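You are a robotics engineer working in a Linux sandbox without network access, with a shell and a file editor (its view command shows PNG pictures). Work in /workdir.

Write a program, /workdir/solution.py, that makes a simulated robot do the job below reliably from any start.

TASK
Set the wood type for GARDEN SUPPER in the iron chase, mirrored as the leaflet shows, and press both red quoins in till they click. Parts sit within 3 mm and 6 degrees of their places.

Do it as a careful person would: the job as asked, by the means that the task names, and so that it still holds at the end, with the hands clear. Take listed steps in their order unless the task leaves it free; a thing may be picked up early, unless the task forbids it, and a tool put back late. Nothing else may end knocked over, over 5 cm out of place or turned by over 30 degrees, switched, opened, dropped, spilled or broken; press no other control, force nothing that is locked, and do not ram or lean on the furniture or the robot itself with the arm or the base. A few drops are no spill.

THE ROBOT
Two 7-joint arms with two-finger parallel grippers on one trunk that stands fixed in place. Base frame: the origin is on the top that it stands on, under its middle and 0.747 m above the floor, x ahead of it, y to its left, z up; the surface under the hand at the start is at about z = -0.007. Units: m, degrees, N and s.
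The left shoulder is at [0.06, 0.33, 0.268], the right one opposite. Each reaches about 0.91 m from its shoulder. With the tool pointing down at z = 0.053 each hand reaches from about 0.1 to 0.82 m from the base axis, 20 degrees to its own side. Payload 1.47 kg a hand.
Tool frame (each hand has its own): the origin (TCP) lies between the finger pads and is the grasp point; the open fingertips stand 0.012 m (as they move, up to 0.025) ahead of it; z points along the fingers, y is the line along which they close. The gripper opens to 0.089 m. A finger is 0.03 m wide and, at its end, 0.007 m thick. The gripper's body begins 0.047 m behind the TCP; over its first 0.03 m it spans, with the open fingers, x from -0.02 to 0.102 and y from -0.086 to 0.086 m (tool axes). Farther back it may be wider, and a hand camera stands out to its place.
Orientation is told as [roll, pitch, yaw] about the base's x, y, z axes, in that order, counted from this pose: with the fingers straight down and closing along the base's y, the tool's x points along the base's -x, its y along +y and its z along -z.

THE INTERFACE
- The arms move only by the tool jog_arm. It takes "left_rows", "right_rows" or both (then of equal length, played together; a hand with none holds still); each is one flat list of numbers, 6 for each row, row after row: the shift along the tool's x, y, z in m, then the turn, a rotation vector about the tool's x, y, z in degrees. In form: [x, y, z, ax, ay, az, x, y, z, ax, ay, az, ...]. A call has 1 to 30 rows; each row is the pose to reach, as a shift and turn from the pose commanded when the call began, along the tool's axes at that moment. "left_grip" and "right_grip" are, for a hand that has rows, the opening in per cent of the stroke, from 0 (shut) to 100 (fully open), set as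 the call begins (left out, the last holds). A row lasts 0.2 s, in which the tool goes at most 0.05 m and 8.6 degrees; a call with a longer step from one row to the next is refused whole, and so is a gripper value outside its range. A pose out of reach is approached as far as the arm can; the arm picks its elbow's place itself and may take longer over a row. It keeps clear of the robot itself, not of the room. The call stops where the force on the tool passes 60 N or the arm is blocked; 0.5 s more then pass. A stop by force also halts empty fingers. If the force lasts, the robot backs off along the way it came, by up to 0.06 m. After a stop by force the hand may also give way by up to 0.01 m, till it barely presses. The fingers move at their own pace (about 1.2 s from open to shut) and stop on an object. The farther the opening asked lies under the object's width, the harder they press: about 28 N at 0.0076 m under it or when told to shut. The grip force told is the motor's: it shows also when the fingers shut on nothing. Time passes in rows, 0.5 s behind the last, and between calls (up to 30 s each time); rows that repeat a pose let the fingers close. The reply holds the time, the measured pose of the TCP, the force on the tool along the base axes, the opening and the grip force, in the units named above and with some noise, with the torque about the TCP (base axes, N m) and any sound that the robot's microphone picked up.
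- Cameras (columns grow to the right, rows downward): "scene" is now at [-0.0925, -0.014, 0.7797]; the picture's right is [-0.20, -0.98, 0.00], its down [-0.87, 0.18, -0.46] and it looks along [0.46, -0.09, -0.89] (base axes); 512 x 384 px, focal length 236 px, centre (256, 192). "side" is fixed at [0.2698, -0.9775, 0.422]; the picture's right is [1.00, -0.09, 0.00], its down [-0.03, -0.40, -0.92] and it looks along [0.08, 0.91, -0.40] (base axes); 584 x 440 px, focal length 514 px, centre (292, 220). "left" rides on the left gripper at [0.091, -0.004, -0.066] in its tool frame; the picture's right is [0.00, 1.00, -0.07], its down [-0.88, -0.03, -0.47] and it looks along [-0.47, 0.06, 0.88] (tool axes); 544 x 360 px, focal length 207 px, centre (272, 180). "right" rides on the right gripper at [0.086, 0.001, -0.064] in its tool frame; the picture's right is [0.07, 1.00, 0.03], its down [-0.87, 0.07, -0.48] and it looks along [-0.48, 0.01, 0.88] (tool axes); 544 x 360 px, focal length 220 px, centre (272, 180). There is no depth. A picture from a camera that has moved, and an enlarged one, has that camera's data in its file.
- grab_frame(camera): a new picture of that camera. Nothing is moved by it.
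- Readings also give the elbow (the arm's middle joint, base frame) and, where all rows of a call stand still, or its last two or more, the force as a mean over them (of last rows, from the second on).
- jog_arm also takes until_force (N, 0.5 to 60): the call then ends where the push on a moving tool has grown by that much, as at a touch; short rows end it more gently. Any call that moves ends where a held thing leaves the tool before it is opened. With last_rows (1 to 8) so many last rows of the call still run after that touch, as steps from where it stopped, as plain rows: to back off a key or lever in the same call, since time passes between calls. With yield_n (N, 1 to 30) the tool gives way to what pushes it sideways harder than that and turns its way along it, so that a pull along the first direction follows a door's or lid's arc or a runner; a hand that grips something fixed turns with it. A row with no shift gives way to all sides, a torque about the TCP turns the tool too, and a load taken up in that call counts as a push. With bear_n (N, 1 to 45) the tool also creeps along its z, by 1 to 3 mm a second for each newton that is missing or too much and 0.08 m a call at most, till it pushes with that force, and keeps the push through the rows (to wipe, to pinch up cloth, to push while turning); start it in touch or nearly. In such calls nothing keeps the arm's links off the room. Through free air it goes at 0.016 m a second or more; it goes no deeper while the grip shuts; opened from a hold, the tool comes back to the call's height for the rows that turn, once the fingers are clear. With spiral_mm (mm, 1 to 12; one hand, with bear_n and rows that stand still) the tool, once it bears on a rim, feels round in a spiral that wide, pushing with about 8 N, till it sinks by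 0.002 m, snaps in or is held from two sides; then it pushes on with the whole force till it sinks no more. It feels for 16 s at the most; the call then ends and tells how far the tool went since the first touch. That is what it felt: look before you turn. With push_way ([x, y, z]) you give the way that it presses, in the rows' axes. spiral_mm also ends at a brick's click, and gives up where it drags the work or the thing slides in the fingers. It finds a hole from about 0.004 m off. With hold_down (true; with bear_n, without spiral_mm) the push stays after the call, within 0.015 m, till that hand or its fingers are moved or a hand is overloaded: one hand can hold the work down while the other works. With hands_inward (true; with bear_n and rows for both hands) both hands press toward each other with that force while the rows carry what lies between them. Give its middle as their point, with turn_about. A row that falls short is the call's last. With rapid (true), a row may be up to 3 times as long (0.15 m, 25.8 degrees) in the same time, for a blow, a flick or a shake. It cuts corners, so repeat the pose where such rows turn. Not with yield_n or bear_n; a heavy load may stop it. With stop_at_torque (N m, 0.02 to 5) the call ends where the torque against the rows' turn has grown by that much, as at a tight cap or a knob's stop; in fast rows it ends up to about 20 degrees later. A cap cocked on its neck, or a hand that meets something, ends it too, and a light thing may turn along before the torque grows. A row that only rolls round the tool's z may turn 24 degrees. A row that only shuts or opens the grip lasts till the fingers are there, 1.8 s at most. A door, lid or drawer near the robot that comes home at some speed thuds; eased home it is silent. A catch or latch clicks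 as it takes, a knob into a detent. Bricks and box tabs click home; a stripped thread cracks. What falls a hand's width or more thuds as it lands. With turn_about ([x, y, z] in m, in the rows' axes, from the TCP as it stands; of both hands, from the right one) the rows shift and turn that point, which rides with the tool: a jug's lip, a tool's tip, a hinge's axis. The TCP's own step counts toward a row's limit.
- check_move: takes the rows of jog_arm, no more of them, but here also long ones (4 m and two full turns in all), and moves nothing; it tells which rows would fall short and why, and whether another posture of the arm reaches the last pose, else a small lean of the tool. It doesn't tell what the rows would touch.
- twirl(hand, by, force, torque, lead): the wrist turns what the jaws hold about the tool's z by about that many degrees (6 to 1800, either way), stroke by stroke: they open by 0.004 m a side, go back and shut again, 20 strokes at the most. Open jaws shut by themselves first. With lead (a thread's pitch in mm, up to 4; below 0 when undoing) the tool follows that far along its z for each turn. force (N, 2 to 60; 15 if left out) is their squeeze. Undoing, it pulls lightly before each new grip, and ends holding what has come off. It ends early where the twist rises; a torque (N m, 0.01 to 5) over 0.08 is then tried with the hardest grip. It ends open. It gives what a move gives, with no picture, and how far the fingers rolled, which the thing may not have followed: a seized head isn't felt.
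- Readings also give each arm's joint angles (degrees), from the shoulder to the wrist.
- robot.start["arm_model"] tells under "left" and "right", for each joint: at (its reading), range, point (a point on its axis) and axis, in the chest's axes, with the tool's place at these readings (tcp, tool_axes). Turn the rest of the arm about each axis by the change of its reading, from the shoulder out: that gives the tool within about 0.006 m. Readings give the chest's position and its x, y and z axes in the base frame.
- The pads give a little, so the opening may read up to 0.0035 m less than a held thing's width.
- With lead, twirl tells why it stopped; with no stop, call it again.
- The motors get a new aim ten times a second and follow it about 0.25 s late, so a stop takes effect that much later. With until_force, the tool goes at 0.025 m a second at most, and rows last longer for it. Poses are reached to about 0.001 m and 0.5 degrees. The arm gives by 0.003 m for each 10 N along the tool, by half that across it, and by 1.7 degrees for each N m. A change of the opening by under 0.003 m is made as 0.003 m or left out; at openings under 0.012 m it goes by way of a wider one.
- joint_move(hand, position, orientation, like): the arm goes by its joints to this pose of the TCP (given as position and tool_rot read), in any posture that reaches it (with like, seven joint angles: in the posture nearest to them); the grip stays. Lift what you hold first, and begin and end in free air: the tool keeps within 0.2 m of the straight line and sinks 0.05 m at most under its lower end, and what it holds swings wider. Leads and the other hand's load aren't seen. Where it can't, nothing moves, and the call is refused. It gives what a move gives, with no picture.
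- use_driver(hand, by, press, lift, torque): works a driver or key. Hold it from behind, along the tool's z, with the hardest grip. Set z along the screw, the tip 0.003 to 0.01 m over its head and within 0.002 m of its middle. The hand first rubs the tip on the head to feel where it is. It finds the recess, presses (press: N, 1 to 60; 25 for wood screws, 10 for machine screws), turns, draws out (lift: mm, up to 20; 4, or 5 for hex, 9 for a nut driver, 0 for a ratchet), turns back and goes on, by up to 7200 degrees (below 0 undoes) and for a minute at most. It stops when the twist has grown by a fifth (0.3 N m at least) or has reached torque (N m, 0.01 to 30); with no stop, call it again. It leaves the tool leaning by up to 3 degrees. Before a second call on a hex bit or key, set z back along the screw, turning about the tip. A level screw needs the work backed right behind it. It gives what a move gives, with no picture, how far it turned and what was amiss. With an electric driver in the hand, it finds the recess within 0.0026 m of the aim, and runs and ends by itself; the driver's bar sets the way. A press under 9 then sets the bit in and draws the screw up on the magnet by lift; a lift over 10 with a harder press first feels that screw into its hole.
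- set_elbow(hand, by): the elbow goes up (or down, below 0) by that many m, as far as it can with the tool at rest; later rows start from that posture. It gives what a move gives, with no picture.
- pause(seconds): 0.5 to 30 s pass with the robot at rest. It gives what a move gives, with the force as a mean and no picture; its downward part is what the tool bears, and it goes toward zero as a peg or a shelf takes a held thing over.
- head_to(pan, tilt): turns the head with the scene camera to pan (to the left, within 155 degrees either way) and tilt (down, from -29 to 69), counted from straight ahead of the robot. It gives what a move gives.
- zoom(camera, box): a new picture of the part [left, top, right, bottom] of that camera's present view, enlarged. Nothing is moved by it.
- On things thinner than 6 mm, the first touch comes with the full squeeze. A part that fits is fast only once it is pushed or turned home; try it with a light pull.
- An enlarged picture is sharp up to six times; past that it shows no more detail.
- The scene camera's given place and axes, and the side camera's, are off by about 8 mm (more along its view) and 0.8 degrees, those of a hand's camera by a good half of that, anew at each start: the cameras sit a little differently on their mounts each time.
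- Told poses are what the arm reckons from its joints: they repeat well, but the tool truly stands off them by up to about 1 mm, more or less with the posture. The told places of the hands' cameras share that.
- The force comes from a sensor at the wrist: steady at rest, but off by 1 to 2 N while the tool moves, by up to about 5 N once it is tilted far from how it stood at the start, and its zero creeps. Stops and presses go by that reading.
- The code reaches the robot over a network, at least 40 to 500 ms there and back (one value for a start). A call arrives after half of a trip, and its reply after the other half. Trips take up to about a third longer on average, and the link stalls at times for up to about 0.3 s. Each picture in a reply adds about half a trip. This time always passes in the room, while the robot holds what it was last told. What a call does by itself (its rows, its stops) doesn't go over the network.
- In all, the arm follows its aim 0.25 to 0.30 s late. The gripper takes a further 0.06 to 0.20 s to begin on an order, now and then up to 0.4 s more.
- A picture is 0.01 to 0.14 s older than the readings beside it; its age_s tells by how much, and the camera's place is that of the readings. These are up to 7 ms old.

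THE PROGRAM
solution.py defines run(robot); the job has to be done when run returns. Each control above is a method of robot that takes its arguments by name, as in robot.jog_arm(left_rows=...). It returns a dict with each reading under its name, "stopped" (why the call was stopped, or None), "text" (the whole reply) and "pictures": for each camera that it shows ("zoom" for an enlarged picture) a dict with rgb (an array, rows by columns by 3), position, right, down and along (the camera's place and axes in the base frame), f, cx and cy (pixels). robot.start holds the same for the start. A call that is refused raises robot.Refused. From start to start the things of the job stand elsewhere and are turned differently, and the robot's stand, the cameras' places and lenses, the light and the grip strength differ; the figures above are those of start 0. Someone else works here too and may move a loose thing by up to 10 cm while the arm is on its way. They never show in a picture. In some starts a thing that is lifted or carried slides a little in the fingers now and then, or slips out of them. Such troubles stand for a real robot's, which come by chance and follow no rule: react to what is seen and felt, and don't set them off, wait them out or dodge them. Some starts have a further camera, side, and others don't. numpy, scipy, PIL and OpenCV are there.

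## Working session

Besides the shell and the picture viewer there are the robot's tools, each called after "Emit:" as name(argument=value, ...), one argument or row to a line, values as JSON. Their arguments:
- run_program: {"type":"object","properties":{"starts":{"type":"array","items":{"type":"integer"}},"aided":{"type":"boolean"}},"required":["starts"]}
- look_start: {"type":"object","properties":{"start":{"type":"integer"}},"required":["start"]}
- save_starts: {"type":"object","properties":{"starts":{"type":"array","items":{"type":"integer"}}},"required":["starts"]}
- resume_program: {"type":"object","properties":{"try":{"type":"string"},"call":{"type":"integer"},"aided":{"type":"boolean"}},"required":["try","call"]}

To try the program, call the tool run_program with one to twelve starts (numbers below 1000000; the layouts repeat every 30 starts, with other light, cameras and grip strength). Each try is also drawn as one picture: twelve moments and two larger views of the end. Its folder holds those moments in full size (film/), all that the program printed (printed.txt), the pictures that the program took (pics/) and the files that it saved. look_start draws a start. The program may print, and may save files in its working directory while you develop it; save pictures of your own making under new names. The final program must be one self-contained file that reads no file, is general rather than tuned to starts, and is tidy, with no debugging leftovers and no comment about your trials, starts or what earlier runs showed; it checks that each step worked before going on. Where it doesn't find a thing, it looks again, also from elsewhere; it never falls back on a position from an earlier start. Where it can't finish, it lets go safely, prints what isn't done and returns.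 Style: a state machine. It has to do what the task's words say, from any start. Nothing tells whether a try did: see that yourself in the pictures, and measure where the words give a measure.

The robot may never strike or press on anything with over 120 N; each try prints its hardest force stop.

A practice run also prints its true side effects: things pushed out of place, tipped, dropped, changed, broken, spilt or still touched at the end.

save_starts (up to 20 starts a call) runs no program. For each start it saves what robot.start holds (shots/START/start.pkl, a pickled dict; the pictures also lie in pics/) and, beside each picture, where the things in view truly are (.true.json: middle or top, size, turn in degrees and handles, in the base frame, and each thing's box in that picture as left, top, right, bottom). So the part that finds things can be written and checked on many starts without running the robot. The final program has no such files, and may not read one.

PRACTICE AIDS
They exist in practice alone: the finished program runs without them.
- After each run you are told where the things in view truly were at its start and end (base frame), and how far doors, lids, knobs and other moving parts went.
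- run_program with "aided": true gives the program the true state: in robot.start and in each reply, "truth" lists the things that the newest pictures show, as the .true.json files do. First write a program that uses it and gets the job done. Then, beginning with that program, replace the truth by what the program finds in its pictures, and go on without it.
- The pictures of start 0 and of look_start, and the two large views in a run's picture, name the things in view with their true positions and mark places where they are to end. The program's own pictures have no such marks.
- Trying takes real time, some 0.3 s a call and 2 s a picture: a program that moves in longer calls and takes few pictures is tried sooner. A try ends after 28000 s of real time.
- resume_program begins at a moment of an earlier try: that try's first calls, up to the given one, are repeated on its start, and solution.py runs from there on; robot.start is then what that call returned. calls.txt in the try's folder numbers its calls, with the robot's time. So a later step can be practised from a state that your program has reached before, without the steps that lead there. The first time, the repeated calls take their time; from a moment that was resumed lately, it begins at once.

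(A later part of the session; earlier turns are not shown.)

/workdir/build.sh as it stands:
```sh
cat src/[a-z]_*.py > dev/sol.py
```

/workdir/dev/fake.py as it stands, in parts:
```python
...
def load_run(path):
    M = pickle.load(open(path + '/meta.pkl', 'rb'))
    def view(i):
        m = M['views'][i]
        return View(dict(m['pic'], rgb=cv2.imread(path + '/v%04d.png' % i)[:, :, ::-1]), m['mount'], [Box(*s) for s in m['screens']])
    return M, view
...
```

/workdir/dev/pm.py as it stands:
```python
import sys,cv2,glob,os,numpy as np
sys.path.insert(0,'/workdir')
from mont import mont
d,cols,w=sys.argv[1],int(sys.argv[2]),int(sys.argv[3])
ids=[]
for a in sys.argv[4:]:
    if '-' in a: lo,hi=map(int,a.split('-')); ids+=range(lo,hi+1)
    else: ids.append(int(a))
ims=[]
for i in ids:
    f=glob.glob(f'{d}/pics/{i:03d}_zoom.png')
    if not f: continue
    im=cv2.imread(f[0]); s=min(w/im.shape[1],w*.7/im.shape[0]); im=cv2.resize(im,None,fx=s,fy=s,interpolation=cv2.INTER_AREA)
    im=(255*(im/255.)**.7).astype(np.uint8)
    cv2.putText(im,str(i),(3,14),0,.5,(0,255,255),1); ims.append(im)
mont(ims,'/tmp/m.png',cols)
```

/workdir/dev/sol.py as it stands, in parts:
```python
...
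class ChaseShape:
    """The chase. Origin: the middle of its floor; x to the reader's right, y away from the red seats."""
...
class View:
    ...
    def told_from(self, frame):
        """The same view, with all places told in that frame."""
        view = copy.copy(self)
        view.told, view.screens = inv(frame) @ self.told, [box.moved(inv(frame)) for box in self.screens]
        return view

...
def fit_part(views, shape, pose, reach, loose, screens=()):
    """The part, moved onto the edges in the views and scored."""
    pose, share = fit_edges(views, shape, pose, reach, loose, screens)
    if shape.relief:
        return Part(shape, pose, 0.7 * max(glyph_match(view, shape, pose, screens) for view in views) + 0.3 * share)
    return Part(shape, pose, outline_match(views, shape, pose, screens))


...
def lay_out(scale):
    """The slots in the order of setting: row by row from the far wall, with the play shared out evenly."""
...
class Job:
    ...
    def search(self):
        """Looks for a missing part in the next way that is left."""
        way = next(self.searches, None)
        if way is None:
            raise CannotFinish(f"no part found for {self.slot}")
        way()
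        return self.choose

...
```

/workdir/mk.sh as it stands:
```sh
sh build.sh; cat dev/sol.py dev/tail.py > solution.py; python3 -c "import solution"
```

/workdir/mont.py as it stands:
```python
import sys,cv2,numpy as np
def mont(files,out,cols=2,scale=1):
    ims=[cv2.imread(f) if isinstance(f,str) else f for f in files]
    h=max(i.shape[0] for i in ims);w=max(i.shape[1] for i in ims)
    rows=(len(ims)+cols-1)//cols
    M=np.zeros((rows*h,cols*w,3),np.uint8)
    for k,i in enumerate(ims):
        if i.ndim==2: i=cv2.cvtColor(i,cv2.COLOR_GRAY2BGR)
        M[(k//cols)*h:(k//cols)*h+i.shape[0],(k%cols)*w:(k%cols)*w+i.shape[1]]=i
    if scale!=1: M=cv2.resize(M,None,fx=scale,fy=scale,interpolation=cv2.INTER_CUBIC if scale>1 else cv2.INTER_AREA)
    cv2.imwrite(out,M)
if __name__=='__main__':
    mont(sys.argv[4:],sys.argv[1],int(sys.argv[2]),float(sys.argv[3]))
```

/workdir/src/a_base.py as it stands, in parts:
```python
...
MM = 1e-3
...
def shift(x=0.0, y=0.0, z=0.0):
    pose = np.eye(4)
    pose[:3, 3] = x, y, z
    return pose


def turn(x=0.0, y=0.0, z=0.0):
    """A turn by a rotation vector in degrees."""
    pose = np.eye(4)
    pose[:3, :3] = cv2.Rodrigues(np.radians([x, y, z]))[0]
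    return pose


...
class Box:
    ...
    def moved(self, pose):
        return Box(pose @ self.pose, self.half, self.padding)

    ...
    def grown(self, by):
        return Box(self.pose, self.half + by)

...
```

View /tmp/m.png

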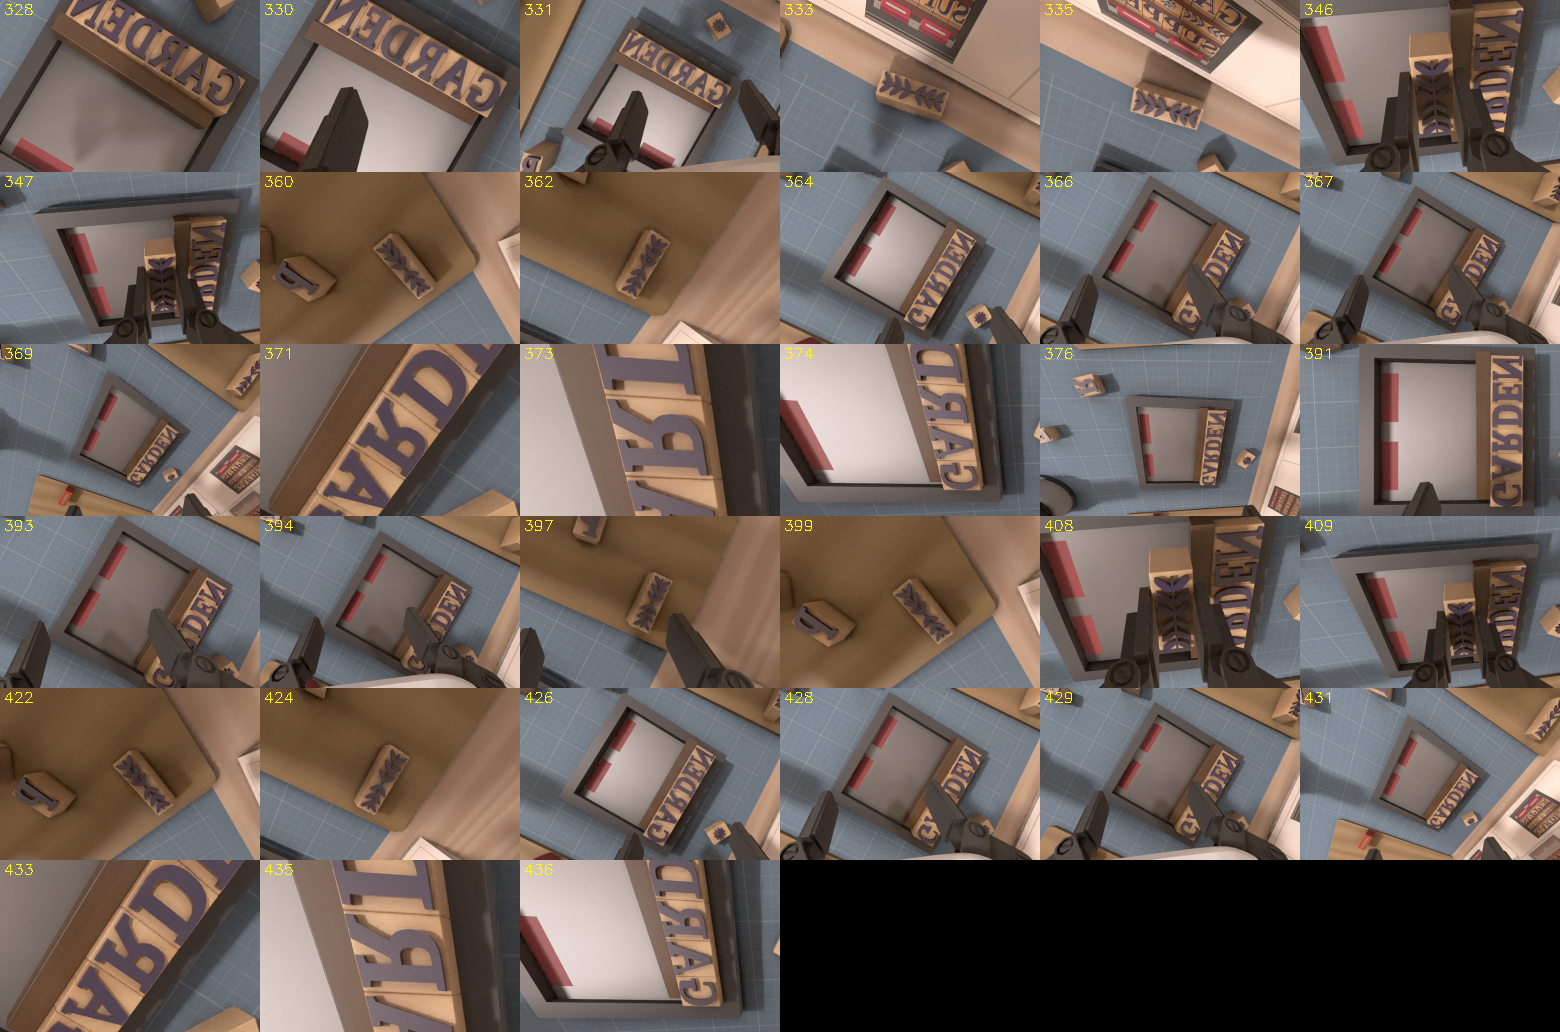

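```bash
cd /workdir && sed -i 's/^LIMIT = .*/LIMIT = 470/' dev/tail.py && sh mk.sh && cat lg.sh seg.sh
```

```text
# condensed log: hides routine lines
grep -v '^\s*$' $1/printed.txt | grep -Ev '  chase True.*share [0-9.]*$|HIGH (0.9|1.0)|cost [01].* aside|  leave |  slide True|sits .* True|grip True|pick .* cost [012]\.[0-9] lean [0-9]+ .*lift|REFUSED|  swing |LOOK.*tilt[0-9] |LOOK.*tilt0|LOOK.*tilt1[0-9] |REVIEW|RECOVER|  push True|PUT_ASIDE| cal |survey|SHORT|  around |PRESS_Q|CHECK_FORME|heard: snap' | sed 's/; the commanded pose.*//; s/(row \([0-9]\), place \([0-9]\))/\1.\2/' | awk '{k=$2 $3; if ($2=="tumbled" && $NF=="None") k="tn"; else if ($2!="NOGO") k=NR; if (k==last) {n++; next} if (n) print "   ... +" n; n=0; last=k; print}' | cut -c1-${2:-125}
grep -v '^\s*$' $1/printed.txt | grep -v 'REFUSED\|swing' | awk -F'|' "\$1>=$2&&\$1<=$3" | cut -c1-${4:-140}
```

Emit:
run_program(
  starts=[130],
  aided=true,
)

```text
start 130: the program ran to its end; ended at 887 s after 473 calls; force stops 0; side effects: none; picture: runs/039_start130/film.png
truly, at the start (base frame, m): iron chase middle [0.304, 0.088, 0.002], turned -95.0 degrees; letter g block middle [0.155, 0.023, 0.004], turned -103.0 degrees; letter a block middle [0.477, -0.011, 0.004], turned -98.0 degrees; letter r block middle [0.174, 0.199, 0.004], turned -81.0 degrees; letter d block middle [0.228, 0.265, 0.01], turned 38.0 degrees; letter e block middle [0.17, -0.044, 0.004], turned 152.0 degrees; letter n block middle [-0.008, 0.143, 0.004], turned -100.0 degrees; spacing strip middle [0.337, -0.156, 0.004], turned -50.0 degrees; leaf block middle [0.489, 0.126, 0.004], turned 97.0 degrees; daisy block middle [0.44, 0.056, 0.004], turned -123.0 degrees; leaf block middle [0.253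, 0.452, 0.01], turned 33.0 degrees; spacing strip middle [0.454, -0.249, 0.004], turned -84.0 degrees; letter s block middle [0.339, 0.381, 0.01], turned 122.0 degrees; letter u block middle [0.193, 0.402, 0.01], turned 20.0 degrees; letter p block middle [0.276, -0.352, 0.004], turned -154.0 degrees; letter p block middle [0.352, 0.335, 0.01], turned 7.0 degrees
truly, at the end (base frame, m): iron chase middle [0.305, 0.088, 0.002], turned -95.0 degrees; letter g block middle [0.357, 0.022, 0.014], turned -95.0 degrees; letter a block middle [0.36, 0.048, 0.014], turned -95.0 degrees; letter r block middle [0.38, -0.112, 0.01], turned -90.0 degrees; letter d block middle [0.364, 0.097, 0.014], turned -95.0 degrees; letter e block middle [0.366, 0.12, 0.014], turned -95.0 degrees; letter n block middle [0.369, 0.143, 0.014], turned -95.0 degrees; spacing strip middle [0.305, 0.092, 0.013], turned 85.0 degrees; leaf block middle [0.327, 0.131, 0.014], turned -95.0 degrees; daisy block middle [0.322, 0.087, 0.014], turned 85.0 degrees; leaf block middle [0.318, 0.042, 0.014], turned -95.0 degrees; spacing strip middle [0.34, 0.084, 0.008], turned 85.0 degrees; letter s block middle [0.339, 0.381, 0.01], turned 122.0 degrees; letter u block middle [0.193, 0.402, 0.01], turned 20.0 degrees; letter p block middle [0.276, -0.352, 0.004], turned -154.0 degrees; letter p block middle [0.352, 0.335, 0.01], turned 7.0 degrees
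```

```bash
cd /workdir && sh seg.sh runs/039_start130 0 480 130 | grep -v "LOOK\|pick\|grip True\|survey" 
```

```text
22|31 cal left 1.0437 [304.6  87.7   1.5] -95.45
35|56 cal right 1.0427 [304.2  87.4   1.9] -95.41
71|152   PUT_ASIDE
96|198   chase True [304.7  87.6   1.6] -95.49 share 0.90
98|205   slide True [-0.7 -1.7  1.4] [0.2 0.  0.3]
99|206   leave [-0.7 -1.8  1.3] [-0.3 -0.   0.1]
103|211   sits N True 0.90 [-0.5 -1.7  0. ] [ 0.   0.  -0.1]
118|240   chase True [304.5  87.8   1.6] -95.47 share 0.85
120|248   slide True [-1.4 -1.5  1.7] [ 0.6 -0.  -0.2]
121|249   leave [-1.4 -1.8  0.8] [0.1 0.1 0.1]
125|254   sits E True 0.88 [-0.5 -1.2  0. ] [ 0.   0.  -0.3]
142|288   chase True [304.1  87.2   1.9] -95.37 share 0.88
144|294   slide True [-0.5 -2.2  0.8] [ 1.   0.1 -0.2]
145|296   leave [-0.5 -2.2  0.8] [ 0.8 -0.  -0.1]
149|301   sits D True 0.93 [-0.7 -2.1  0. ] [0. 0. 1.]
164|325   chase True [304.5  87.7   1.6] -95.46 share 0.93
166|332   slide True [-2.2 -1.5  2.4] [ 0.5 -0.1 -0.2]
167|333   leave [-1.9 -1.7  1.5] [ 0.3 -0.1  0.2]
171|338   sits R True 0.91 [-1.  -1.5  0. ] [ 0.   0.  -0.1]
186|362   chase True [304.6  87.9   1.6] -95.43 share 0.86
188|368   slide True [-1.5 -1.4  1.5] [ 0.6  0.1 -0.2]
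189|370   leave [-1.5 -1.4  1.5] [ 0.1  0.  -0.1]
193|376   sits A True 0.92 [-1.5 -2.1  0. ] [ 0.   0.  -0.1]
208|399   chase True [304.8  87.6   1.3] -95.44 share 0.85
210|406   slide True [-2.7 -2.3 13.4] [1.  0.2 0. ]
212|408   leave [-1.7 -2.   1.5] [-0.7  0.1 -0.1]
216|413   sits G True 0.90 [-1.3 -2.3  0. ] [0. 0. 0.]
216|413   CHECK_FORME
223|422   chase True [304.3  87.8   1.5] -95.41 share 0.81 HIGH 0.97
223|422   sits N True 0.85 [-0.3 -0.7  0.2] [-1.6  1.6  0.5]
223|422   sits E True 0.85 [ 0.1 -1.1  0.1] [-0.9 -2.1  0.4]
223|422   sits D True 0.87 [-0.5 -1.6  0. ] [-0.7 -0.8  0.5]
223|422   sits R True 0.86 [-0.4 -1.5 -0.2] [-1.3 -3.3 -0.5]
223|422   sits A True 0.89 [-1.8 -1.8 -0.1] [-0.7  0.7  0.2]
223|422   sits G True 0.88 [-1.2 -2.   0.3] [-1.  -0.7 -0.3]
238|454   chase True [304.1  87.3   1.8] -95.35 share 0.92
240|461   slide True [ -1.2 -21.    9.9] [ 0.9  0.3 -0.2]
242|465   leave [ -0.2 -21.2   0.6] [0.2 0.4 0.3]
246|471   sits strip True 0.68 [  0.  -21.7   0. ] [0.  0.  0.1]
255|489   push True [-8.3  6.8][0.2 0.4] [-5.5  6.3][-1.6  0.5]* [-10.1   7. ][0.4 0.2] 2.4
263|501   chase True [304.5  87.7   1.7] -95.45 share 0.85
263|501   sits strip True 0.97 [-0.   0.6 -0.5] [ 0.  -0.2  0.1]
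278|527   chase True [304.5  87.7   1.5] -95.45 share 0.89
280|535   slide True [-0.8 -3.7  2.1] [-0.1 -0.1  0. ]
281|536   leave [-0.9 -3.5  1.1] [-0.6 -0.1 -0.3]
285|542   sits leaf True 0.84 [-0.6 -3.4  0. ] [ 0.   0.  -0.2]
300|570   chase True [304.5  87.9   1.6] -95.41 share 0.89
302|576   slide True [-0.6 -3.1  2.2] [ 0.1 -0.2 -0.6]
303|578   leave [-0.2 -3.1  1. ] [ 0.1 -0.3 -0.1]
307|583   sits daisy True 0.89 [-0.6 -3.4  0. ] [0.  0.  0.6]
323|608   chase True [304.7  87.4   1.4] -95.45 share 0.90
325|615   slide True [-1.8 -3.4 13.7] [ 0.5  0.1 -0.6]
327|618   leave [-1.2 -3.3  1.2] [-0.6  0.2 -0.8]
331|624   sits leaf True 0.86 [-1.5 -3.4  0. ] [0.  0.  0.2]
331|624   CHECK_FORME
338|632   chase True [304.2  87.6   1.5] -95.40 share 0.77 HIGH 0.92
338|632   sits N True 0.84 [-0.7  0.6  0.2] [-0.8  0.9  0.3]
338|632   sits E True 0.85 [-0.2  1.   0.3] [ 0.9 -2.2 -0.2]
338|632   sits D True 0.87 [-1.   0.5  0.2] [-0.6  0.6  0.3]
338|632   sits R True 0.89 [-1.1  0.6 -2.2] [-0.6 -0.1 -0.4]
338|632   sits A True 0.90 [-1.3  0.4 -0.3] [-1.2 -0.3  0.1]
338|632   sits G True 0.85 [-1.1  0.5  0.3] [-0.8 -0.9 -0.6]
338|632   sits leaf True 0.83 [-1.1 -3.1 -0.4] [-0.3  0.9  0.1]
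338|632   sits daisy True 0.88 [-1.5 -2.9 -0.7] [-0.9  0.3  0. ]
338|632   sits leaf True 0.80 [-1.  -2.9 -0.3] [-0.5 -1.  -0. ]
353|664   chase True [304.1  87.3   1.7] -95.34 share 0.94
355|673   slide True [ -7.9 -21.7  10.7] [0.1 0.3 0.2]
357|677   leave [ -7.3 -21.    3. ] [0.5 0.3 1.2]
361|682   sits strip True 0.66 [ -1.3 -21.3   0. ] [0. 0. 0.]
371|701   push True [-8.9 10.4][-0.7  2.3] [-7.6 10.3][0.  0.9]* [-13.2   9.8][0.5 0.5] 2.0
379|713   chase True [304.5  87.6   1.6] -95.47 share 0.94
379|713   sits strip True 0.46 [-0.2  0.2  1.5] [-0.   1.   1.1]
397|744   chase True [304.4  87.5   1.9] -95.38 share 0.97
398|748   lower False [ 3.5 -3.5  1.2] [ 3.1 -3.7  9. ] [-0.2  0.5  1.2]
398|748   BACK_OUT
399|749   PUT_ASIDE
411|769   CHECK_FORME
417|780   chase True [304.6  87.6   1.6] -95.43 share 1.00
417|780   sits N True 0.84 [-0.2  0.2  0.4] [-1.3  1.5  0.4]
417|780   sits E True 0.85 [0.1 0.5 0.4] [-0.3 -1.4  0.2]
417|780   sits D True 0.87 [-0.5  0.4  0.3] [-0.3  0.1  0.5]
417|780   sits R True 0.86 [-1.1  0.3  0.1] [-1.3  0.6 -0.3]
417|780   sits A True 0.86 [-1.4  0.2  0.2] [-0.9  1.2  0.1]
417|780   sits G True 0.89 [-1.1  0.3  0.5] [-0.5 -0.6 -0.2]
417|780   sits leaf True 0.85 [-0.6  1.  -0.4] [-0.4  0.9  0.1]
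417|780   sits daisy True 0.88 [-1.2  0.9 -0.3] [-1.5  0.8 -0.4]
417|780   sits leaf True 0.84 [-0.8  1.  -0.3] [-0.  -0.5 -0.2]
428|807   push True [-8.  10.9][ 0.1 -0.3] [-6.8 11.2][-0.8  0.5]* [-12.   10.9][ 0.3 -0.4] 1.1
434|814   chase True [304.3  87.9   1.5] -95.43 share 0.99
434|814   sits strip True 0.44 [0.2 0.8 0. ] [-0.  -0.2  1. ]
449|844   chase True [304.2  87.6   1.7] -95.37 share 0.95
450|848   lower False [ 3.5 -3.5  1.2] [ 3.2 -3.1  8.6] [0.2 0.1 1.5]
450|848   BACK_OUT
451|850   PUT_ASIDE
463|869   CHECK_FORME
469|881   chase True [304.6  87.8   1.5] -95.45 share 1.00
469|881   sits N True 0.85 [-0.3  0.2  0.3] [-1.1  1.3  0.4]
469|881   sits E True 0.85 [0.2 0.4 0.3] [ 0.  -1.9  0.1]
469|881   sits D True 0.86 [-0.5  0.4  0.2] [-0.3 -0.1  0.4]
469|881   sits R True 0.85 [-0.4  0.3  0.1] [-0.9 -2.1 -0.6]
469|881   sits A True 0.87 [-1.3  0.2  0.2] [-0.8  0.8  0.2]
469|881   sits G True 0.88 [-1.   0.2  0.5] [-0.6 -0.5 -0.1]
469|881   sits leaf True 0.84 [-0.6  0.9 -0.4] [-0.4  0.9  0.2]
469|881   sits daisy True 0.87 [-1.   0.8 -0.5] [-1.4  0.5 -0.1]
469|881   sits leaf True 0.83 [-0.7  1.  -0.3] [-0.3 -0.6 -0.2]
```

```bash
cd /workdir && sh seg.sh runs/039_start130 224 246 200; sh seg.sh runs/039_start130 339 362 200; cat runs/038_start130/pics/346_zoom.json | head -c 600; echo; awk '$4!="check_move"{n++} {if ($1>=225 && $1<=430) printf "%s/%d:%s:%s ", $1,n,$2,($4=="joint_move"?"JM":substr($4,1,3))} ' runs/038_start130/calls.txt; ls runs/039_start130 | grep -c png
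```

```text
228|434 LOOK strip (row 2, place 1) -> strip 0.87 [ 454 -249    5] yaw96 tilt0 err[-0.2  0.3  0.9] y-0 T0
233|448   pick right cost 1.0 lean 0 open 7.0 w 14.7/14.6 -> lift
237|454   grip True score 0.99 1 [-0.2  0.1  1.8] [-0.5 -1.  -0.1] tip 7.9 at -0 1 err[-0.4 -0.5 -0.9] y1 T0
238|454   chase True [304.1  87.3   1.8] -95.35 share 0.92
240|461   slide True [ -1.2 -21.    9.9] [ 0.9  0.3 -0.2]
242|465   leave [ -0.2 -21.2   0.6] [0.2 0.4 0.3]
246|471   sits strip True 0.68 [  0.  -21.7   0. ] [0.  0.  0.1]
343|645 LOOK strip (row 4, place 1) -> strip 0.99 [ 336 -156    5] yaw131 tilt0 err[-0.5 -0.4  0.6] y1 T0
348|658   pick right cost 1.0 lean 0 open 7.0 w 14.7/14.6 -> lift
352|664   grip True score 0.85 1 [-0.5  0.5  4. ] [ 0.6 -2.9  0.2] tip 9.9 at -1 3 err[-0.3 -0.8 -4.1] y0 T0
353|664   chase True [304.1  87.3   1.7] -95.34 share 0.94
355|673   slide True [ -7.9 -21.7  10.7] [0.1 0.3 0.2]
357|677   leave [ -7.3 -21.    3. ] [0.5 0.3 1.2]
361|682   sits strip True 0.66 [ -1.3 -21.3   0. ] [0. 0. 0.]
{"position": [0.3281, 0.221, 0.1426], "right": [0.9848, -0.148, 0.0915], "down": [-0.174, -0.8527, 0.4928], "along": [0.0051, -0.5012, -0.8654], "f": 463.5, "cx": 285.6, "cy": 66.6, "age_s": 0.08}
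225/216:460.1:jog 226/217:461.3:jog 227/218:462.8:JM 228/219:463.9:jog 229/220:464.1:zoo 230/221:464.6:zoo 231/222:467.4:jog 232/223:470.2:jog 233/224:471.2:jog 234/225:473.0:jog 235/226:474.1:jog 236/227:476.2:jog 237/228:478.1:jog 238/229:478.4:zoo 239/230:481.1:JM 240/231:481.3:zoo 241/232:484.4:JM 242/233:484.6:zoo 243/234:485.0:zoo 244/235:487.3:JM 245/236:487.5:zoo 246/237:493.3:JM 247/238:497.8:JM 248/239:498.2:zoo 249/240:500.2:JM 250/241:500.4:zoo 251/242:507.2:JM 252/242:507.4:che 253/243:509.2:jog 254/244:512.1:jog 255/245:513.5:jog 256/246:515.1:jog 257/247:518.2:JM 258/248:519.5:jog 259/249:519.8:zoo 260/250:520.2:zoo 261/251:524.2:jog 262/252:528.0:jog 263/253:528.9:jog 264/254:532.0:jog 265/255:533.1:jog 266/256:535.3:jog 267/257:537.2:jog 268/258:537.5:zoo 269/259:539.8:jog 270/260:540.9:JM 271/261:542.0:jog 272/262:544.4:jog 273/263:546.9:jog 274/264:547.8:jog 275/265:551.1:jog 276/266:552.6:jog 277/267:554.0:jog 278/268:555.7:jog 279/269:557.9:jog 280/270:559.4:jog 281/271:561.9:JM 282/272:565.8:JM 283/273:566.0:zoo 284/274:567.7:JM 285/275:568.0:zoo 286/276:568.3:zoo 287/277:570.0:JM 288/278:570.2:zoo 289/279:572.6:JM 290/280:572.8:zoo 291/281:578.9:JM 292/281:579.2:che 293/282:580.9:jog 294/283:583.7:jog 295/284:585.3:jog 296/285:586.6:jog 297/286:587.8:jog 298/287:592.4:JM 299/288:593.5:jog 300/289:593.8:zoo 301/290:595.6:zoo 302/291:598.9:jog 303/292:600.5:jog 304/293:602.9:JM 305/294:604.1:jog 306/294:604.3:che 307/295:606.9:jog 308/296:608.8:jog 309/297:610.2:jog 310/298:612.4:jog 311/299:614.1:jog 312/300:615.7:JM 313/301:616.0:zoo 314/302:618.2:JM 315/303:618.5:zoo 316/304:623.0:JM 317/305:623.2:zoo 318/306:625.0:JM 319/307:625.3:zoo 320/308:625.6:zoo 321/309:628.1:JM 322/310:628.4:zoo 323/311:634.4:JM 324/312:634.7:zoo 325/313:636.8:JM 326/314:637.0:zoo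 327/315:637.4:zoo 328/316:639.4:JM 329/317:639.6:zoo 330/318:644.0:jog 331/319:645.5:JM 332/320:646.7:jog 333/321:649.1:jog 334/322:650.9:jog 335/323:651.9:jog 336/324:658.6:jog 337/325:664.0:jog 338/326:665.6:jog 339/327:666.9:jog 340/328:668.7:jog 341/329:670.8:jog 342/330:672.5:JM 343/331:672.8:zoo 344/332:674.9:JM 345/333:675.1:zoo 346/334:675.5:zoo 347/335:678.6:JM 348/336:678.9:zoo 349/337:681.5:JM 350/338:681.8:zoo 351/339:685.9:JM 352/339:686.1:che 353/340:688.0:jog 354/341:690.7:jog 355/342:692.3:jog 356/343:693.9:jog 357/344:696.2:JM 358/345:697.3:jog 359/346:697.6:zoo 360/347:699.8:zoo 361/348:703.1:jog 362/349:705.5:jog 363/350:708.7:JM 364/351:710.6:jog 365/351:710.9:che 366/352:713.5:jog 367/353:715.4:jog 368/354:716.8:jog 369/355:719.0:jog 370/356:720.8:jog 371/357:722.9:JM 372/358:723.1:zoo 373/359:726.2:JM 374/360:726.4:zoo 375/361:731.2:JM 376/362:731.5:zoo 377/363:733.2:JM 378/364:733.5:zoo 379/365:733.8:zoo 380/366:736.3:JM 381/367:736.5:zoo 382/368:742.3:JM 383/369:742.7:zoo 384/370:744.8:JM 385/371:745.2:zoo 386/372:745.6:zoo 387/373:748.2:jog 388/374:750.2:JM 389/375:751.4:jog 390/376:753.7:jog 391/377:755.3:jog 392/378:756.3:jog 393/379:763.1:jog 394/380:768.5:jog 395/381:770.1:jog 396/382:771.5:jog 397/383:773.0:jog 398/384:775.2:jog 399/385:776.9:JM 400/386:777.1:zoo 401/387:779.2:JM 402/388:779.5:zoo 403/389:779.9:zoo 404/390:782.7:JM 405/391:782.9:zoo 406/392:785.5:JM 407/393:785.7:zoo 408/394:789.9:JM 409/394:790.1:che 410/395:791.9:jog 411/396:794.8:jog 412/397:796.4:jog 413/398:798.0:jog 414/399:799.7:JM 415/400:800.9:jog 416/401:801.1:zoo 417/402:803.2:zoo 418/403:806.7:jog 419/404:808.3:jog 420/405:811.4:JM 421/406:813.3:jog 422/406:813.6:che 423/407:816.2:jog 424/408:818.0:jog 425/409:819.4:jog 426/410:821.5:jog 427/411:823.3:jog 428/412:825.0:JM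 429/413:825.3:zoo 430/414:827.7:JM 128
```

```bash
cd /workdir && python3 dev/pm.py runs/038_start130 6 260 205-330
```

```text
(no output)
```

View /tmp/m.png

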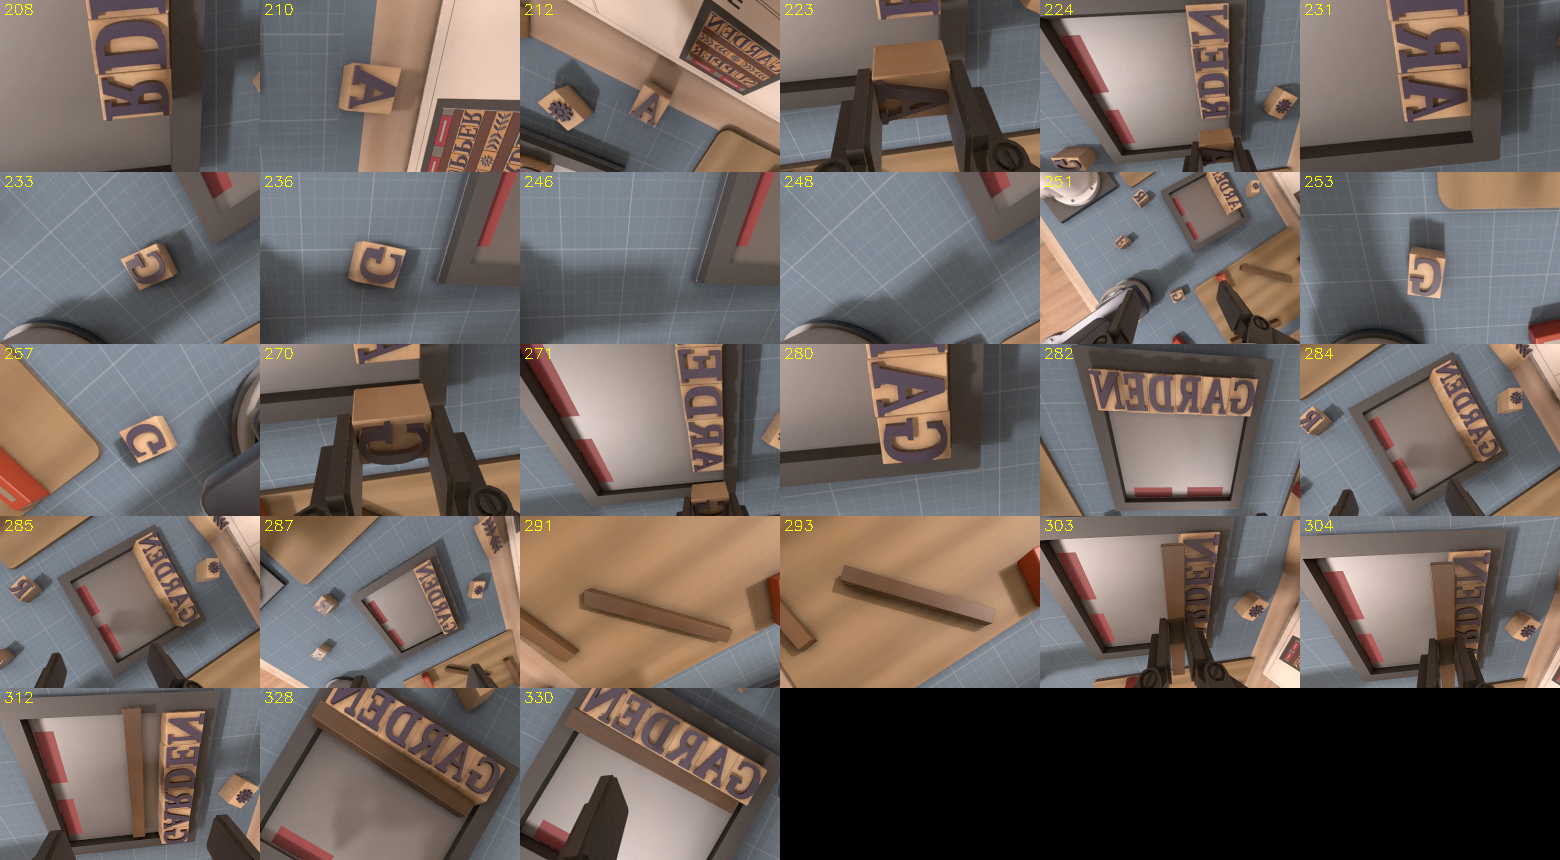

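```bash
cd /workdir && python3 - <<'E'
import glob,re,numpy as np
rows=[]
for f in sorted(glob.glob('runs/03[0-9]_*/printed.txt')+glob.glob('runs/02[5-9]_*/printed.txt')):
    L=open(f).read().splitlines(); kind=None; arm=None
    for i,l in enumerate(L):
        m=re.search(r'LOOK (\w+) \(row (\d)',l)
        if m: kind=m.group(1); row=m.group(2)
        m=re.search(r'pick (\w+)',l)
        if m: arm=m.group(1)[0]
        if kind=='strip' and '  grip ' in l:
            v=re.findall(r'\[([^\]]*)\]',l); v=[np.array(x.split(),float) for x in v]
            sl=[re.findall(r'\[([^\]]*)\]',x)[0] for x in L[i+1:i+4] if ' slide ' in x]
            T=re.search(r' T(\d+)',l)
            rows.append((f[5:17],row,arm,'True' in l,float(re.search(r'score ([\d.]+)',l).group(1)),v[0][0],v[0][2],v[1][1],v[2][2] if len(v)>2 else np.nan,int(T.group(1)) if T else -1,float(sl[0].split()[0]) if sl else np.nan))
print(len(rows))
A=np.array([r[4:] for r in rows],float)
for k,n in enumerate('score dx dz pitch errz T slide'.split()): print(n,np.nanpercentile(A[:,k],[0,2,10,50,90,98,100]).round(1))
for r in rows:
    if abs(r[6])>1.9 or abs(r[7])>1.9 or not r[3] or abs(r[10]+1)>2.5 or r[9]>1: print(*r)
E
```

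```text
209
score [0.7 0.8 0.8 1.  1.  1.  1. ]
dx [-2.5 -1.5 -1.  -0.3  0.5  1.   1.4]
dz [-4.3 -2.7 -1.1  0.3  1.5  2.6  4. ]
pitch [-3.1 -2.  -1.  -0.1  0.6  1.8  3.1]
errz [-4.1 -3.  -1.2 -0.2  1.2  2.5  4.2]
T [-1. -1. -1. -1.  0.  1.  3.]
slide [-7.9 -2.1 -1.7 -1.1 -0.7 -0.5 -0.4]
025_start37/ 6 r False 0.94 0.7 -2.3 1.8 2.8 0 nan
025_start41/ 2 l True 0.87 -0.1 2.3 -1.8 -2.8 0 -1.9
031_start37/ 4 r True 0.86 0.4 -0.4 -2.0 nan -1 -0.8
034_start101 6 l False 0.95 -0.7 -1.0 2.5 nan -1 nan
034_start101 6 l True 0.92 -0.4 2.9 0.3 nan -1 -1.5
034_start91/ 2 r False 0.72 0.0 -1.1 -3.1 2.4 1 nan
034_start91/ 2 r True 0.9 0.1 -2.1 0.6 1.9 0 -1.7
035_start104 4 l False 0.88 0.9 -3.0 1.6 nan -1 nan
035_start104 4 l False 0.88 0.3 -2.1 1.8 nan -1 nan
035_start104 4 l False 0.85 1.0 -2.7 2.3 nan -1 nan
035_start104 4 l False 0.9 1.4 -1.9 1.6 nan -1 nan
035_start105 4 r False 1.0 -2.5 -2.7 1.7 0.7 3 nan
035_start106 6 l True 0.95 -1.3 2.5 -0.4 nan -1 -1.7
035_start111 6 r False 0.79 0.5 -3.3 -0.9 nan -1 nan
035_start112 2 r True 0.79 -0.9 3.1 0.6 -3.4 0 -1.0
035_start97/ 2 r True 0.84 -0.1 -0.0 -1.4 -0.4 2 -0.6
035_start97/ 4 r True 0.8 -1.2 1.4 -2.0 -2.7 0 -1.4
036_start113 2 r True 0.96 1.0 2.6 -0.2 nan -1 -1.1
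036_start113 4 r True 0.97 0.1 2.1 0.0 nan -1 -0.9
036_start114 4 l True 0.96 1.2 2.4 -1.6 nan -1 -3.2
036_start124 4 r True 0.94 -0.6 2.0 0.0 nan -1 -0.8
037_start127 2 r True 0.81 -0.5 -1.3 -2.0 nan -1 -0.7
037_start134 6 r False 0.79 1.4 -4.3 3.1 nan -1 nan
037_start144 6 r True 0.85 -0.6 2.8 -0.6 nan -1 -0.7
037_start145 6 r True 0.85 0.7 -2.4 0.5 nan -1 -2.0
039_start130 4 r True 0.85 -0.5 4.0 -2.9 -4.1 0 -7.9
```

```bash
cd /workdir && ls dev; sed -n 1,40p dev/fake.py; python3 mont.py /tmp/m.png 2 1.3 runs/039_start130/v0352.png runs/039_start130/v0361.png runs/039_start130/v037[5-8].png
```

```text
allplan.py
cal.pkl
collect.py
crun.pkl
crun.py
cshow.py
ed.py
explib.py
fake.py
glyph_flat.pkl
glyphs.txt
grun.py
gstat.py
gstrip.py
looks.py
lreg.py
lrun.py
lshow.py
mc.py
meas.py
meas2.py
mkx.sh
mount0.pkl
pm.py
qall.pkl
qall.py
qcol.py
qres.py
rset.py
smoke.py
sol.py
srun.py
sset.py
t_chase.py
t_dims.py
t_find.py
t_glyph.py
t_glyph2.py
t_leaflet.py
tail.py
trun.py
tshow.py
tumb.py
walls.py
x1.py
x2.py
x3.py
x4.py
x5.py
x6.py
x7.py
xhead.py
import pickle, sys, numpy as np
sys.path.insert(0, '/workdir/dev')
from sol import *
np.set_printoptions(precision=3, suppress=True, linewidth=200)
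class Fake:
    class Refused(Exception): pass
    def __init__(s, n): s.start = pickle.load(open('/workdir/shots/%d/start.pkl' % n, 'rb'))
    def grab_frame(s, camera): return dict(s.start, text='')
def arms(n=0):
    link = Link(Fake(n)); return link, [Arm(link, k) for k in ('left', 'right')]
def load_run(path):
    M = pickle.load(open(path + '/meta.pkl', 'rb'))
    def view(i):
        m = M['views'][i]
        return View(dict(m['pic'], rgb=cv2.imread(path + '/v%04d.png' % i)[:, :, ::-1]), m['mount'], [Box(*s) for s in m['screens']])
    return M, view
def draw(v, parts, color=(0, 255, 0)):
    im = np.clip(v.rgb[:, :, ::-1], 0, 255).astype(np.uint8).copy()
    for p in parts:
        for q in v.project(apply(p.pose, p.shape.outline(apply(inv(p.pose), v.eye), False)[0])): cv2.circle(im, (int(q[0] + .5), int(q[1] + .5)), 0, color, -1)
    return im
```

View /tmp/m.png

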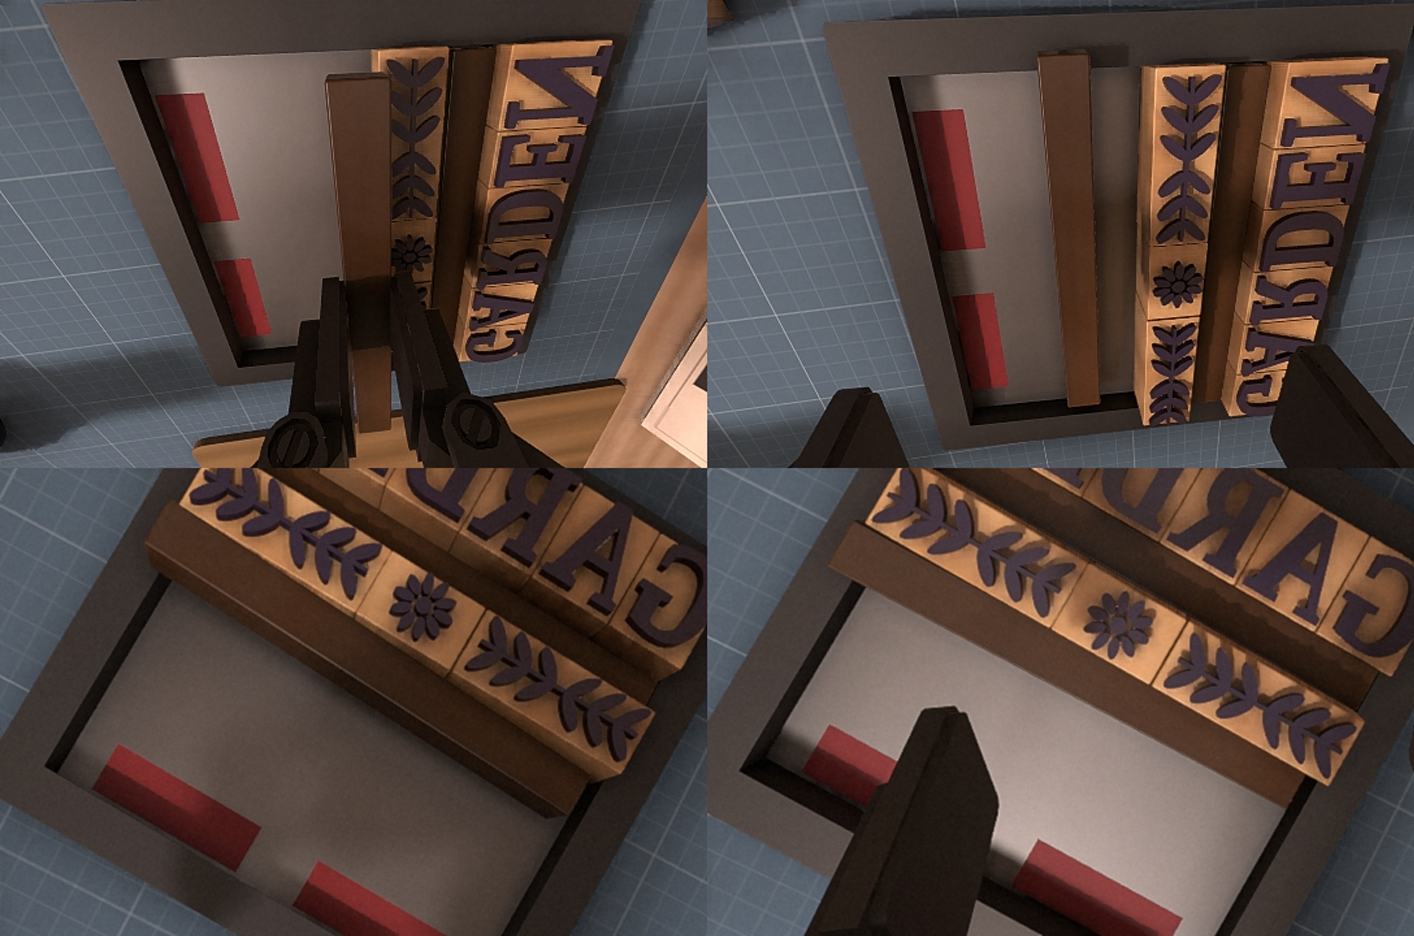

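```bash
cd /workdir && cat dev/sset.py dev/srun.py dev/ed.py; ls -d runs/03[1-9]* | wc -l; ls runs/03[1-9]*/meta.pkl | wc -l; ls runs/036_start113 | head -3; nproc; grep -h 'sits strip' runs/03[1-7]*/printed.txt | awk '{print $4, substr($5,1,3)}' | sort | uniq -c
```

```text
import re,glob,sys; sys.path.insert(0,'/workdir/dev')
from fake import *
from multiprocessing import Pool
def cases():
    out=[]
    for d in sorted(glob.glob('/workdir/runs/02[45]*')+glob.glob('/workdir/runs/031*')):
        L=[l for l in open(d+'/printed.txt') if 'swing' not in l and 'REFUSED' not in l]; row=None
        for i,l in enumerate(L[:-2]):
            m=re.search(r'LOOK strip \(row (\d)',l)
            if m: row=int(m[1])-1
            m=re.match(r'(\d+).*chase True \[(.*?)\] (\S+)',L[i+1])
            if '  push ' in l and m and 'sits strip' in L[i+2]:
                out.append(dict(d=d,n=int(l.split('|')[0]),row=row,chase=shift(*np.array(m[2].split(),float)*MM)@turn(z=float(m[3]))))
    return out
def work(c):
    M,view=load_run(c['d']); V=[view(i).told_from(c['chase']) for i in [i for i in sorted(M['views']) if i>c['n']][:2]]
    S=lay_out(M['scale']); slot=[s for s in S if s.row==c['row']][0]
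    screens=[b.grown(-.5*MM) for b in ChaseShape(M['scale']).walls+[s.shape.bounds.moved(s.pose) for s in S if s.row<slot.row]]
    F=[fit_part(V,slot.shape,shift(y=y*MM)@slot.pose,2.5*MM,(3,3,2,0,2,4),screens) for y in (0,-3,-6,-9,-12)]
    return ' '.join('%.2f@%.0f'%(f.score,(f.pose-slot.pose)[1,3]*1e3) for f in F),[(f.score,(f.pose-slot.pose)[1,3]*1e3) for f in F]
if __name__=='__main__':
    C=cases(); R=Pool(2).map(work,C); print(len(C))
    for c,(t,r) in zip(C,R):
        own=max([s for s,y in r if abs(y)<3]+[0]); riv=max([s for s,y in r if abs(y)>=3]+[0])
        if own-riv<.2: print(c['d'][-11:],c['n'],c['row'],t)
from crun import *
def work(d):
    M,view,slots,cs=cases(d); sh=ChaseShape(M['scale']); res=[]; rng=np.random.default_rng(2); last=-100
    for n in sorted(M['views']):
        c=[c for c in cs if c[0]<=n+4]
        if not c or n<last+12: continue
        _,_,p,k,hold=c[-1]; v=view(n); pts=apply(p,sh.outline(apply(inv(p),v.eye),False)[0])
        if v.shows(pts).mean()<.7 or v.eye[2]<.17 or v.eye[2]>.5: continue
        last=n; cont=[s.shape.bounds.moved(s.pose) for s in slots[:k+1]]
        off=np.roll([rng.choice([-1,1])*rng.choice([6,10,14,30,70,100]),rng.choice([0,0,20])],rng.integers(2))*MM
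        r,s=search_chase(v,sh,p@shift(*off)@turn(z=rng.uniform(-10,10)*rng.integers(2)),cont); r0,s0=search_chase(v,sh,p,cont)
        res.append((d[-11:],n,k,s,apart(r,p)/MM,s0,apart(r0,p)/MM))
        if len(res)>5: break
    return res
if __name__=='__main__':
    R=sum(Pool(2).map(work,[d for d in sorted(glob.glob('/workdir/runs/02[245]*')) if d[-11:]!='025_start49'],1),[])
    print(len(R),np.percentile([r[3] for r in R],[0,5,50]),np.percentile([r[2] for r in R],[25,50,75]))
    for r in R:
        if r[4]>2.5 or r[6]>2.5 or r[3]<.65: print('%s:%d k%d shifted %.2f d %.1f | same %.2f d %.1f'%r)

def sub(f, a, b):
    s = open(f).read(); assert s.count(a) == 1, (f, a, s.count(a)); open(f, 'w').write(s.replace(a, b))
def between(f, a, b, new):
    s = open(f).read(); i = s.index(a); j = s.index(b, i) if b else len(s); open(f, 'w').write(s[:i] + new + s[j:])
A,B,C,D,E,F,G,H = ['/workdir/src/' + n + '.py' for n in 'a_base b_shapes c_view d_find e_arm f_room g_plan h_job'.split()]
T = '/workdir/dev/tail.py'
71
57
calls.txt
film
film.png
2
      1 False 0.5
      2 False 0.8
      3 True 0.4
     30 True 0.5
     52 True 0.6
     63 True 0.7
    116 True 0.8
    227 True 0.9
     17 True 1.0
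```

```bash
cd /workdir && cat > dev/wset.py <<'E'
import re,glob,sys,os; sys.path.insert(0,'/workdir/dev')
from fake import *
from multiprocessing import Pool
def cases():
    out=[]
    for d in sorted(glob.glob('/workdir/runs/03[1-9]*')):
        if not os.path.exists(d+'/meta.pkl'): continue
        L=[l for l in open(d+'/printed.txt') if 'swing' not in l and 'REFUSED' not in l]; row=None
        for i,l in enumerate(L[:-2]):
            m=re.search(r'LOOK strip \(row (\d)',l)
            if m: row=int(m[1])-1
            m=re.match(r'(\d+).*chase True \[(.*?)\] (\S+)',L[i+1])
            if m: ch=shift(*np.array(m[2].split(),float)*MM)@turn(z=float(m[3]))
            if row is None: continue
            if '  push ' in l and m and 'sits strip' in L[i+2]:
                out.append(dict(d=d,n=int(l.split('|')[0]),row=row,chase=ch,k=2,off=(0,0)))
            if '  leave ' in l and 'sits strip' in L[i+1]:
                x,y,_=np.array(re.search(r'\[(.*?)\]',l)[1].split(),float)*MM
                out.append(dict(d=d,n=int(l.split('|')[0]),row=row,chase=ch,k=1,off=(max(x,-2*MM),y)))
    return out
def work(c):
    M,view=load_run(c['d']); V=[view(i).told_from(c['chase']) for i in [i for i in sorted(M['views']) if i>c['n']][:c['k']]]
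    S=lay_out(M['scale']); slot=[s for s in S if s.row==c['row']][0]; where=shift(*c['off'])@slot.pose
    screens=[b.grown(-.5*MM) for b in ChaseShape(M['scale']).walls+[s.shape.bounds.moved(s.pose) for s in S if s.row<slot.row]]
    fit=lambda g: fit_part(V,slot.shape,g,2.5*MM,(3,3,2,0,2,4) if c['k']>1 else (3,3,0,0,0,4),screens)
    F=[fit(where),fit(shift(-1.5*MM,1.5*MM)@where)]+[fit(where@shift(s*-6*MM,0,5*MM)@turn(y=4*s)) for s in (1,-1)]
    return [(f.score,*(f.pose-where)[:3,3]*1e3) for f in F]
if __name__=='__main__':
    C=cases(); R=np.array(Pool(2).map(work,C)); print(len(C))
    D=R[:,2:,0].max(1)-R[:,:2,0].max(1)
    for k in (1,2): print(k,np.percentile(D[[c['k']==k for c in C]],[0,10,50,90,97]))
    for i in np.argsort(-D)[:14]: c=C[i]; print(c['d'][-12:],c['n'],c['row'],c['k'],'%.2f'%D[i],' | '.join('%.2f %.0f %.0f %.0f'%tuple(r) for r in R[i]))
E
time python3 dev/wset.py
```

```text
349
1 [-0.733 -0.547 -0.399 -0.193 -0.116]
2 [-0.811 -0.691 -0.482 -0.276 -0.001]
039_start130 371 3 2 0.55 0.45 -0 0 2 | 0.45 -1 1 3 | 1.00 -4 1 5 | 0.25 10 1 2
039_start130 428 3 2 0.45 0.44 0 1 -0 | 0.44 0 1 1 | 0.89 -4 2 4 | 0.17 5 1 1
/034_start90 228 1 2 0.06 0.81 -0 1 -0 | 0.81 -0 1 -0 | 0.88 -1 1 -0 | 0.44 6 1 -0
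035_start109 298 1 2 0.05 0.88 -1 1 -0 | 0.88 -1 1 -0 | 0.93 -1 1 -0 | 0.46 6 1 -0
037_start129 594 5 1 0.04 0.77 -0 0 0 | 0.78 -0 0 0 | 0.53 -7 1 5 | 0.82 2 0 5
/034_start98 552 5 1 0.02 0.77 0 0 0 | 0.66 -1 0 0 | 0.25 -6 -0 5 | 0.79 1 0 5
036_start117 331 1 2 0.02 0.85 -0 1 -0 | 0.85 -0 1 -0 | 0.86 -1 1 -0 | 0.44 6 1 0
/034_start99 254 1 2 0.00 0.67 -0 0 -0 | 0.95 -1 0 -0 | 0.95 -1 0 -0 | 0.48 3 0 -0
035_start103 230 1 2 -0.00 0.97 -1 1 -1 | 0.97 -1 1 -1 | 0.97 -1 1 -1 | 0.44 6 1 -1
037_start125 552 5 1 -0.02 0.72 -1 -1 0 | 0.72 -1 -1 0 | 0.70 -2 -1 5 | 0.39 3 -1 5
/034_start93 571 5 2 -0.02 0.72 -1 2 0 | 0.92 -1 2 -0 | 0.90 -1 2 -0 | 0.18 6 0 4
036_start122 225 1 1 -0.05 0.79 0 -0 0 | 0.79 0 -0 0 | 0.75 -3 -0 5 | 0.41 6 0 5
/034_start96 342 3 2 -0.07 0.88 -0 1 -0 | 0.94 -0 1 -0 | 0.87 -0 1 -0 | 0.38 5 1 -0
034_start102 598 5 1 -0.07 0.84 1 0 0 | 0.64 -1 0 0 | 0.21 -7 0 5 | 0.77 2 0 5
real	0m33.115s
user	1m2.921s
sys	0m0.880s
```

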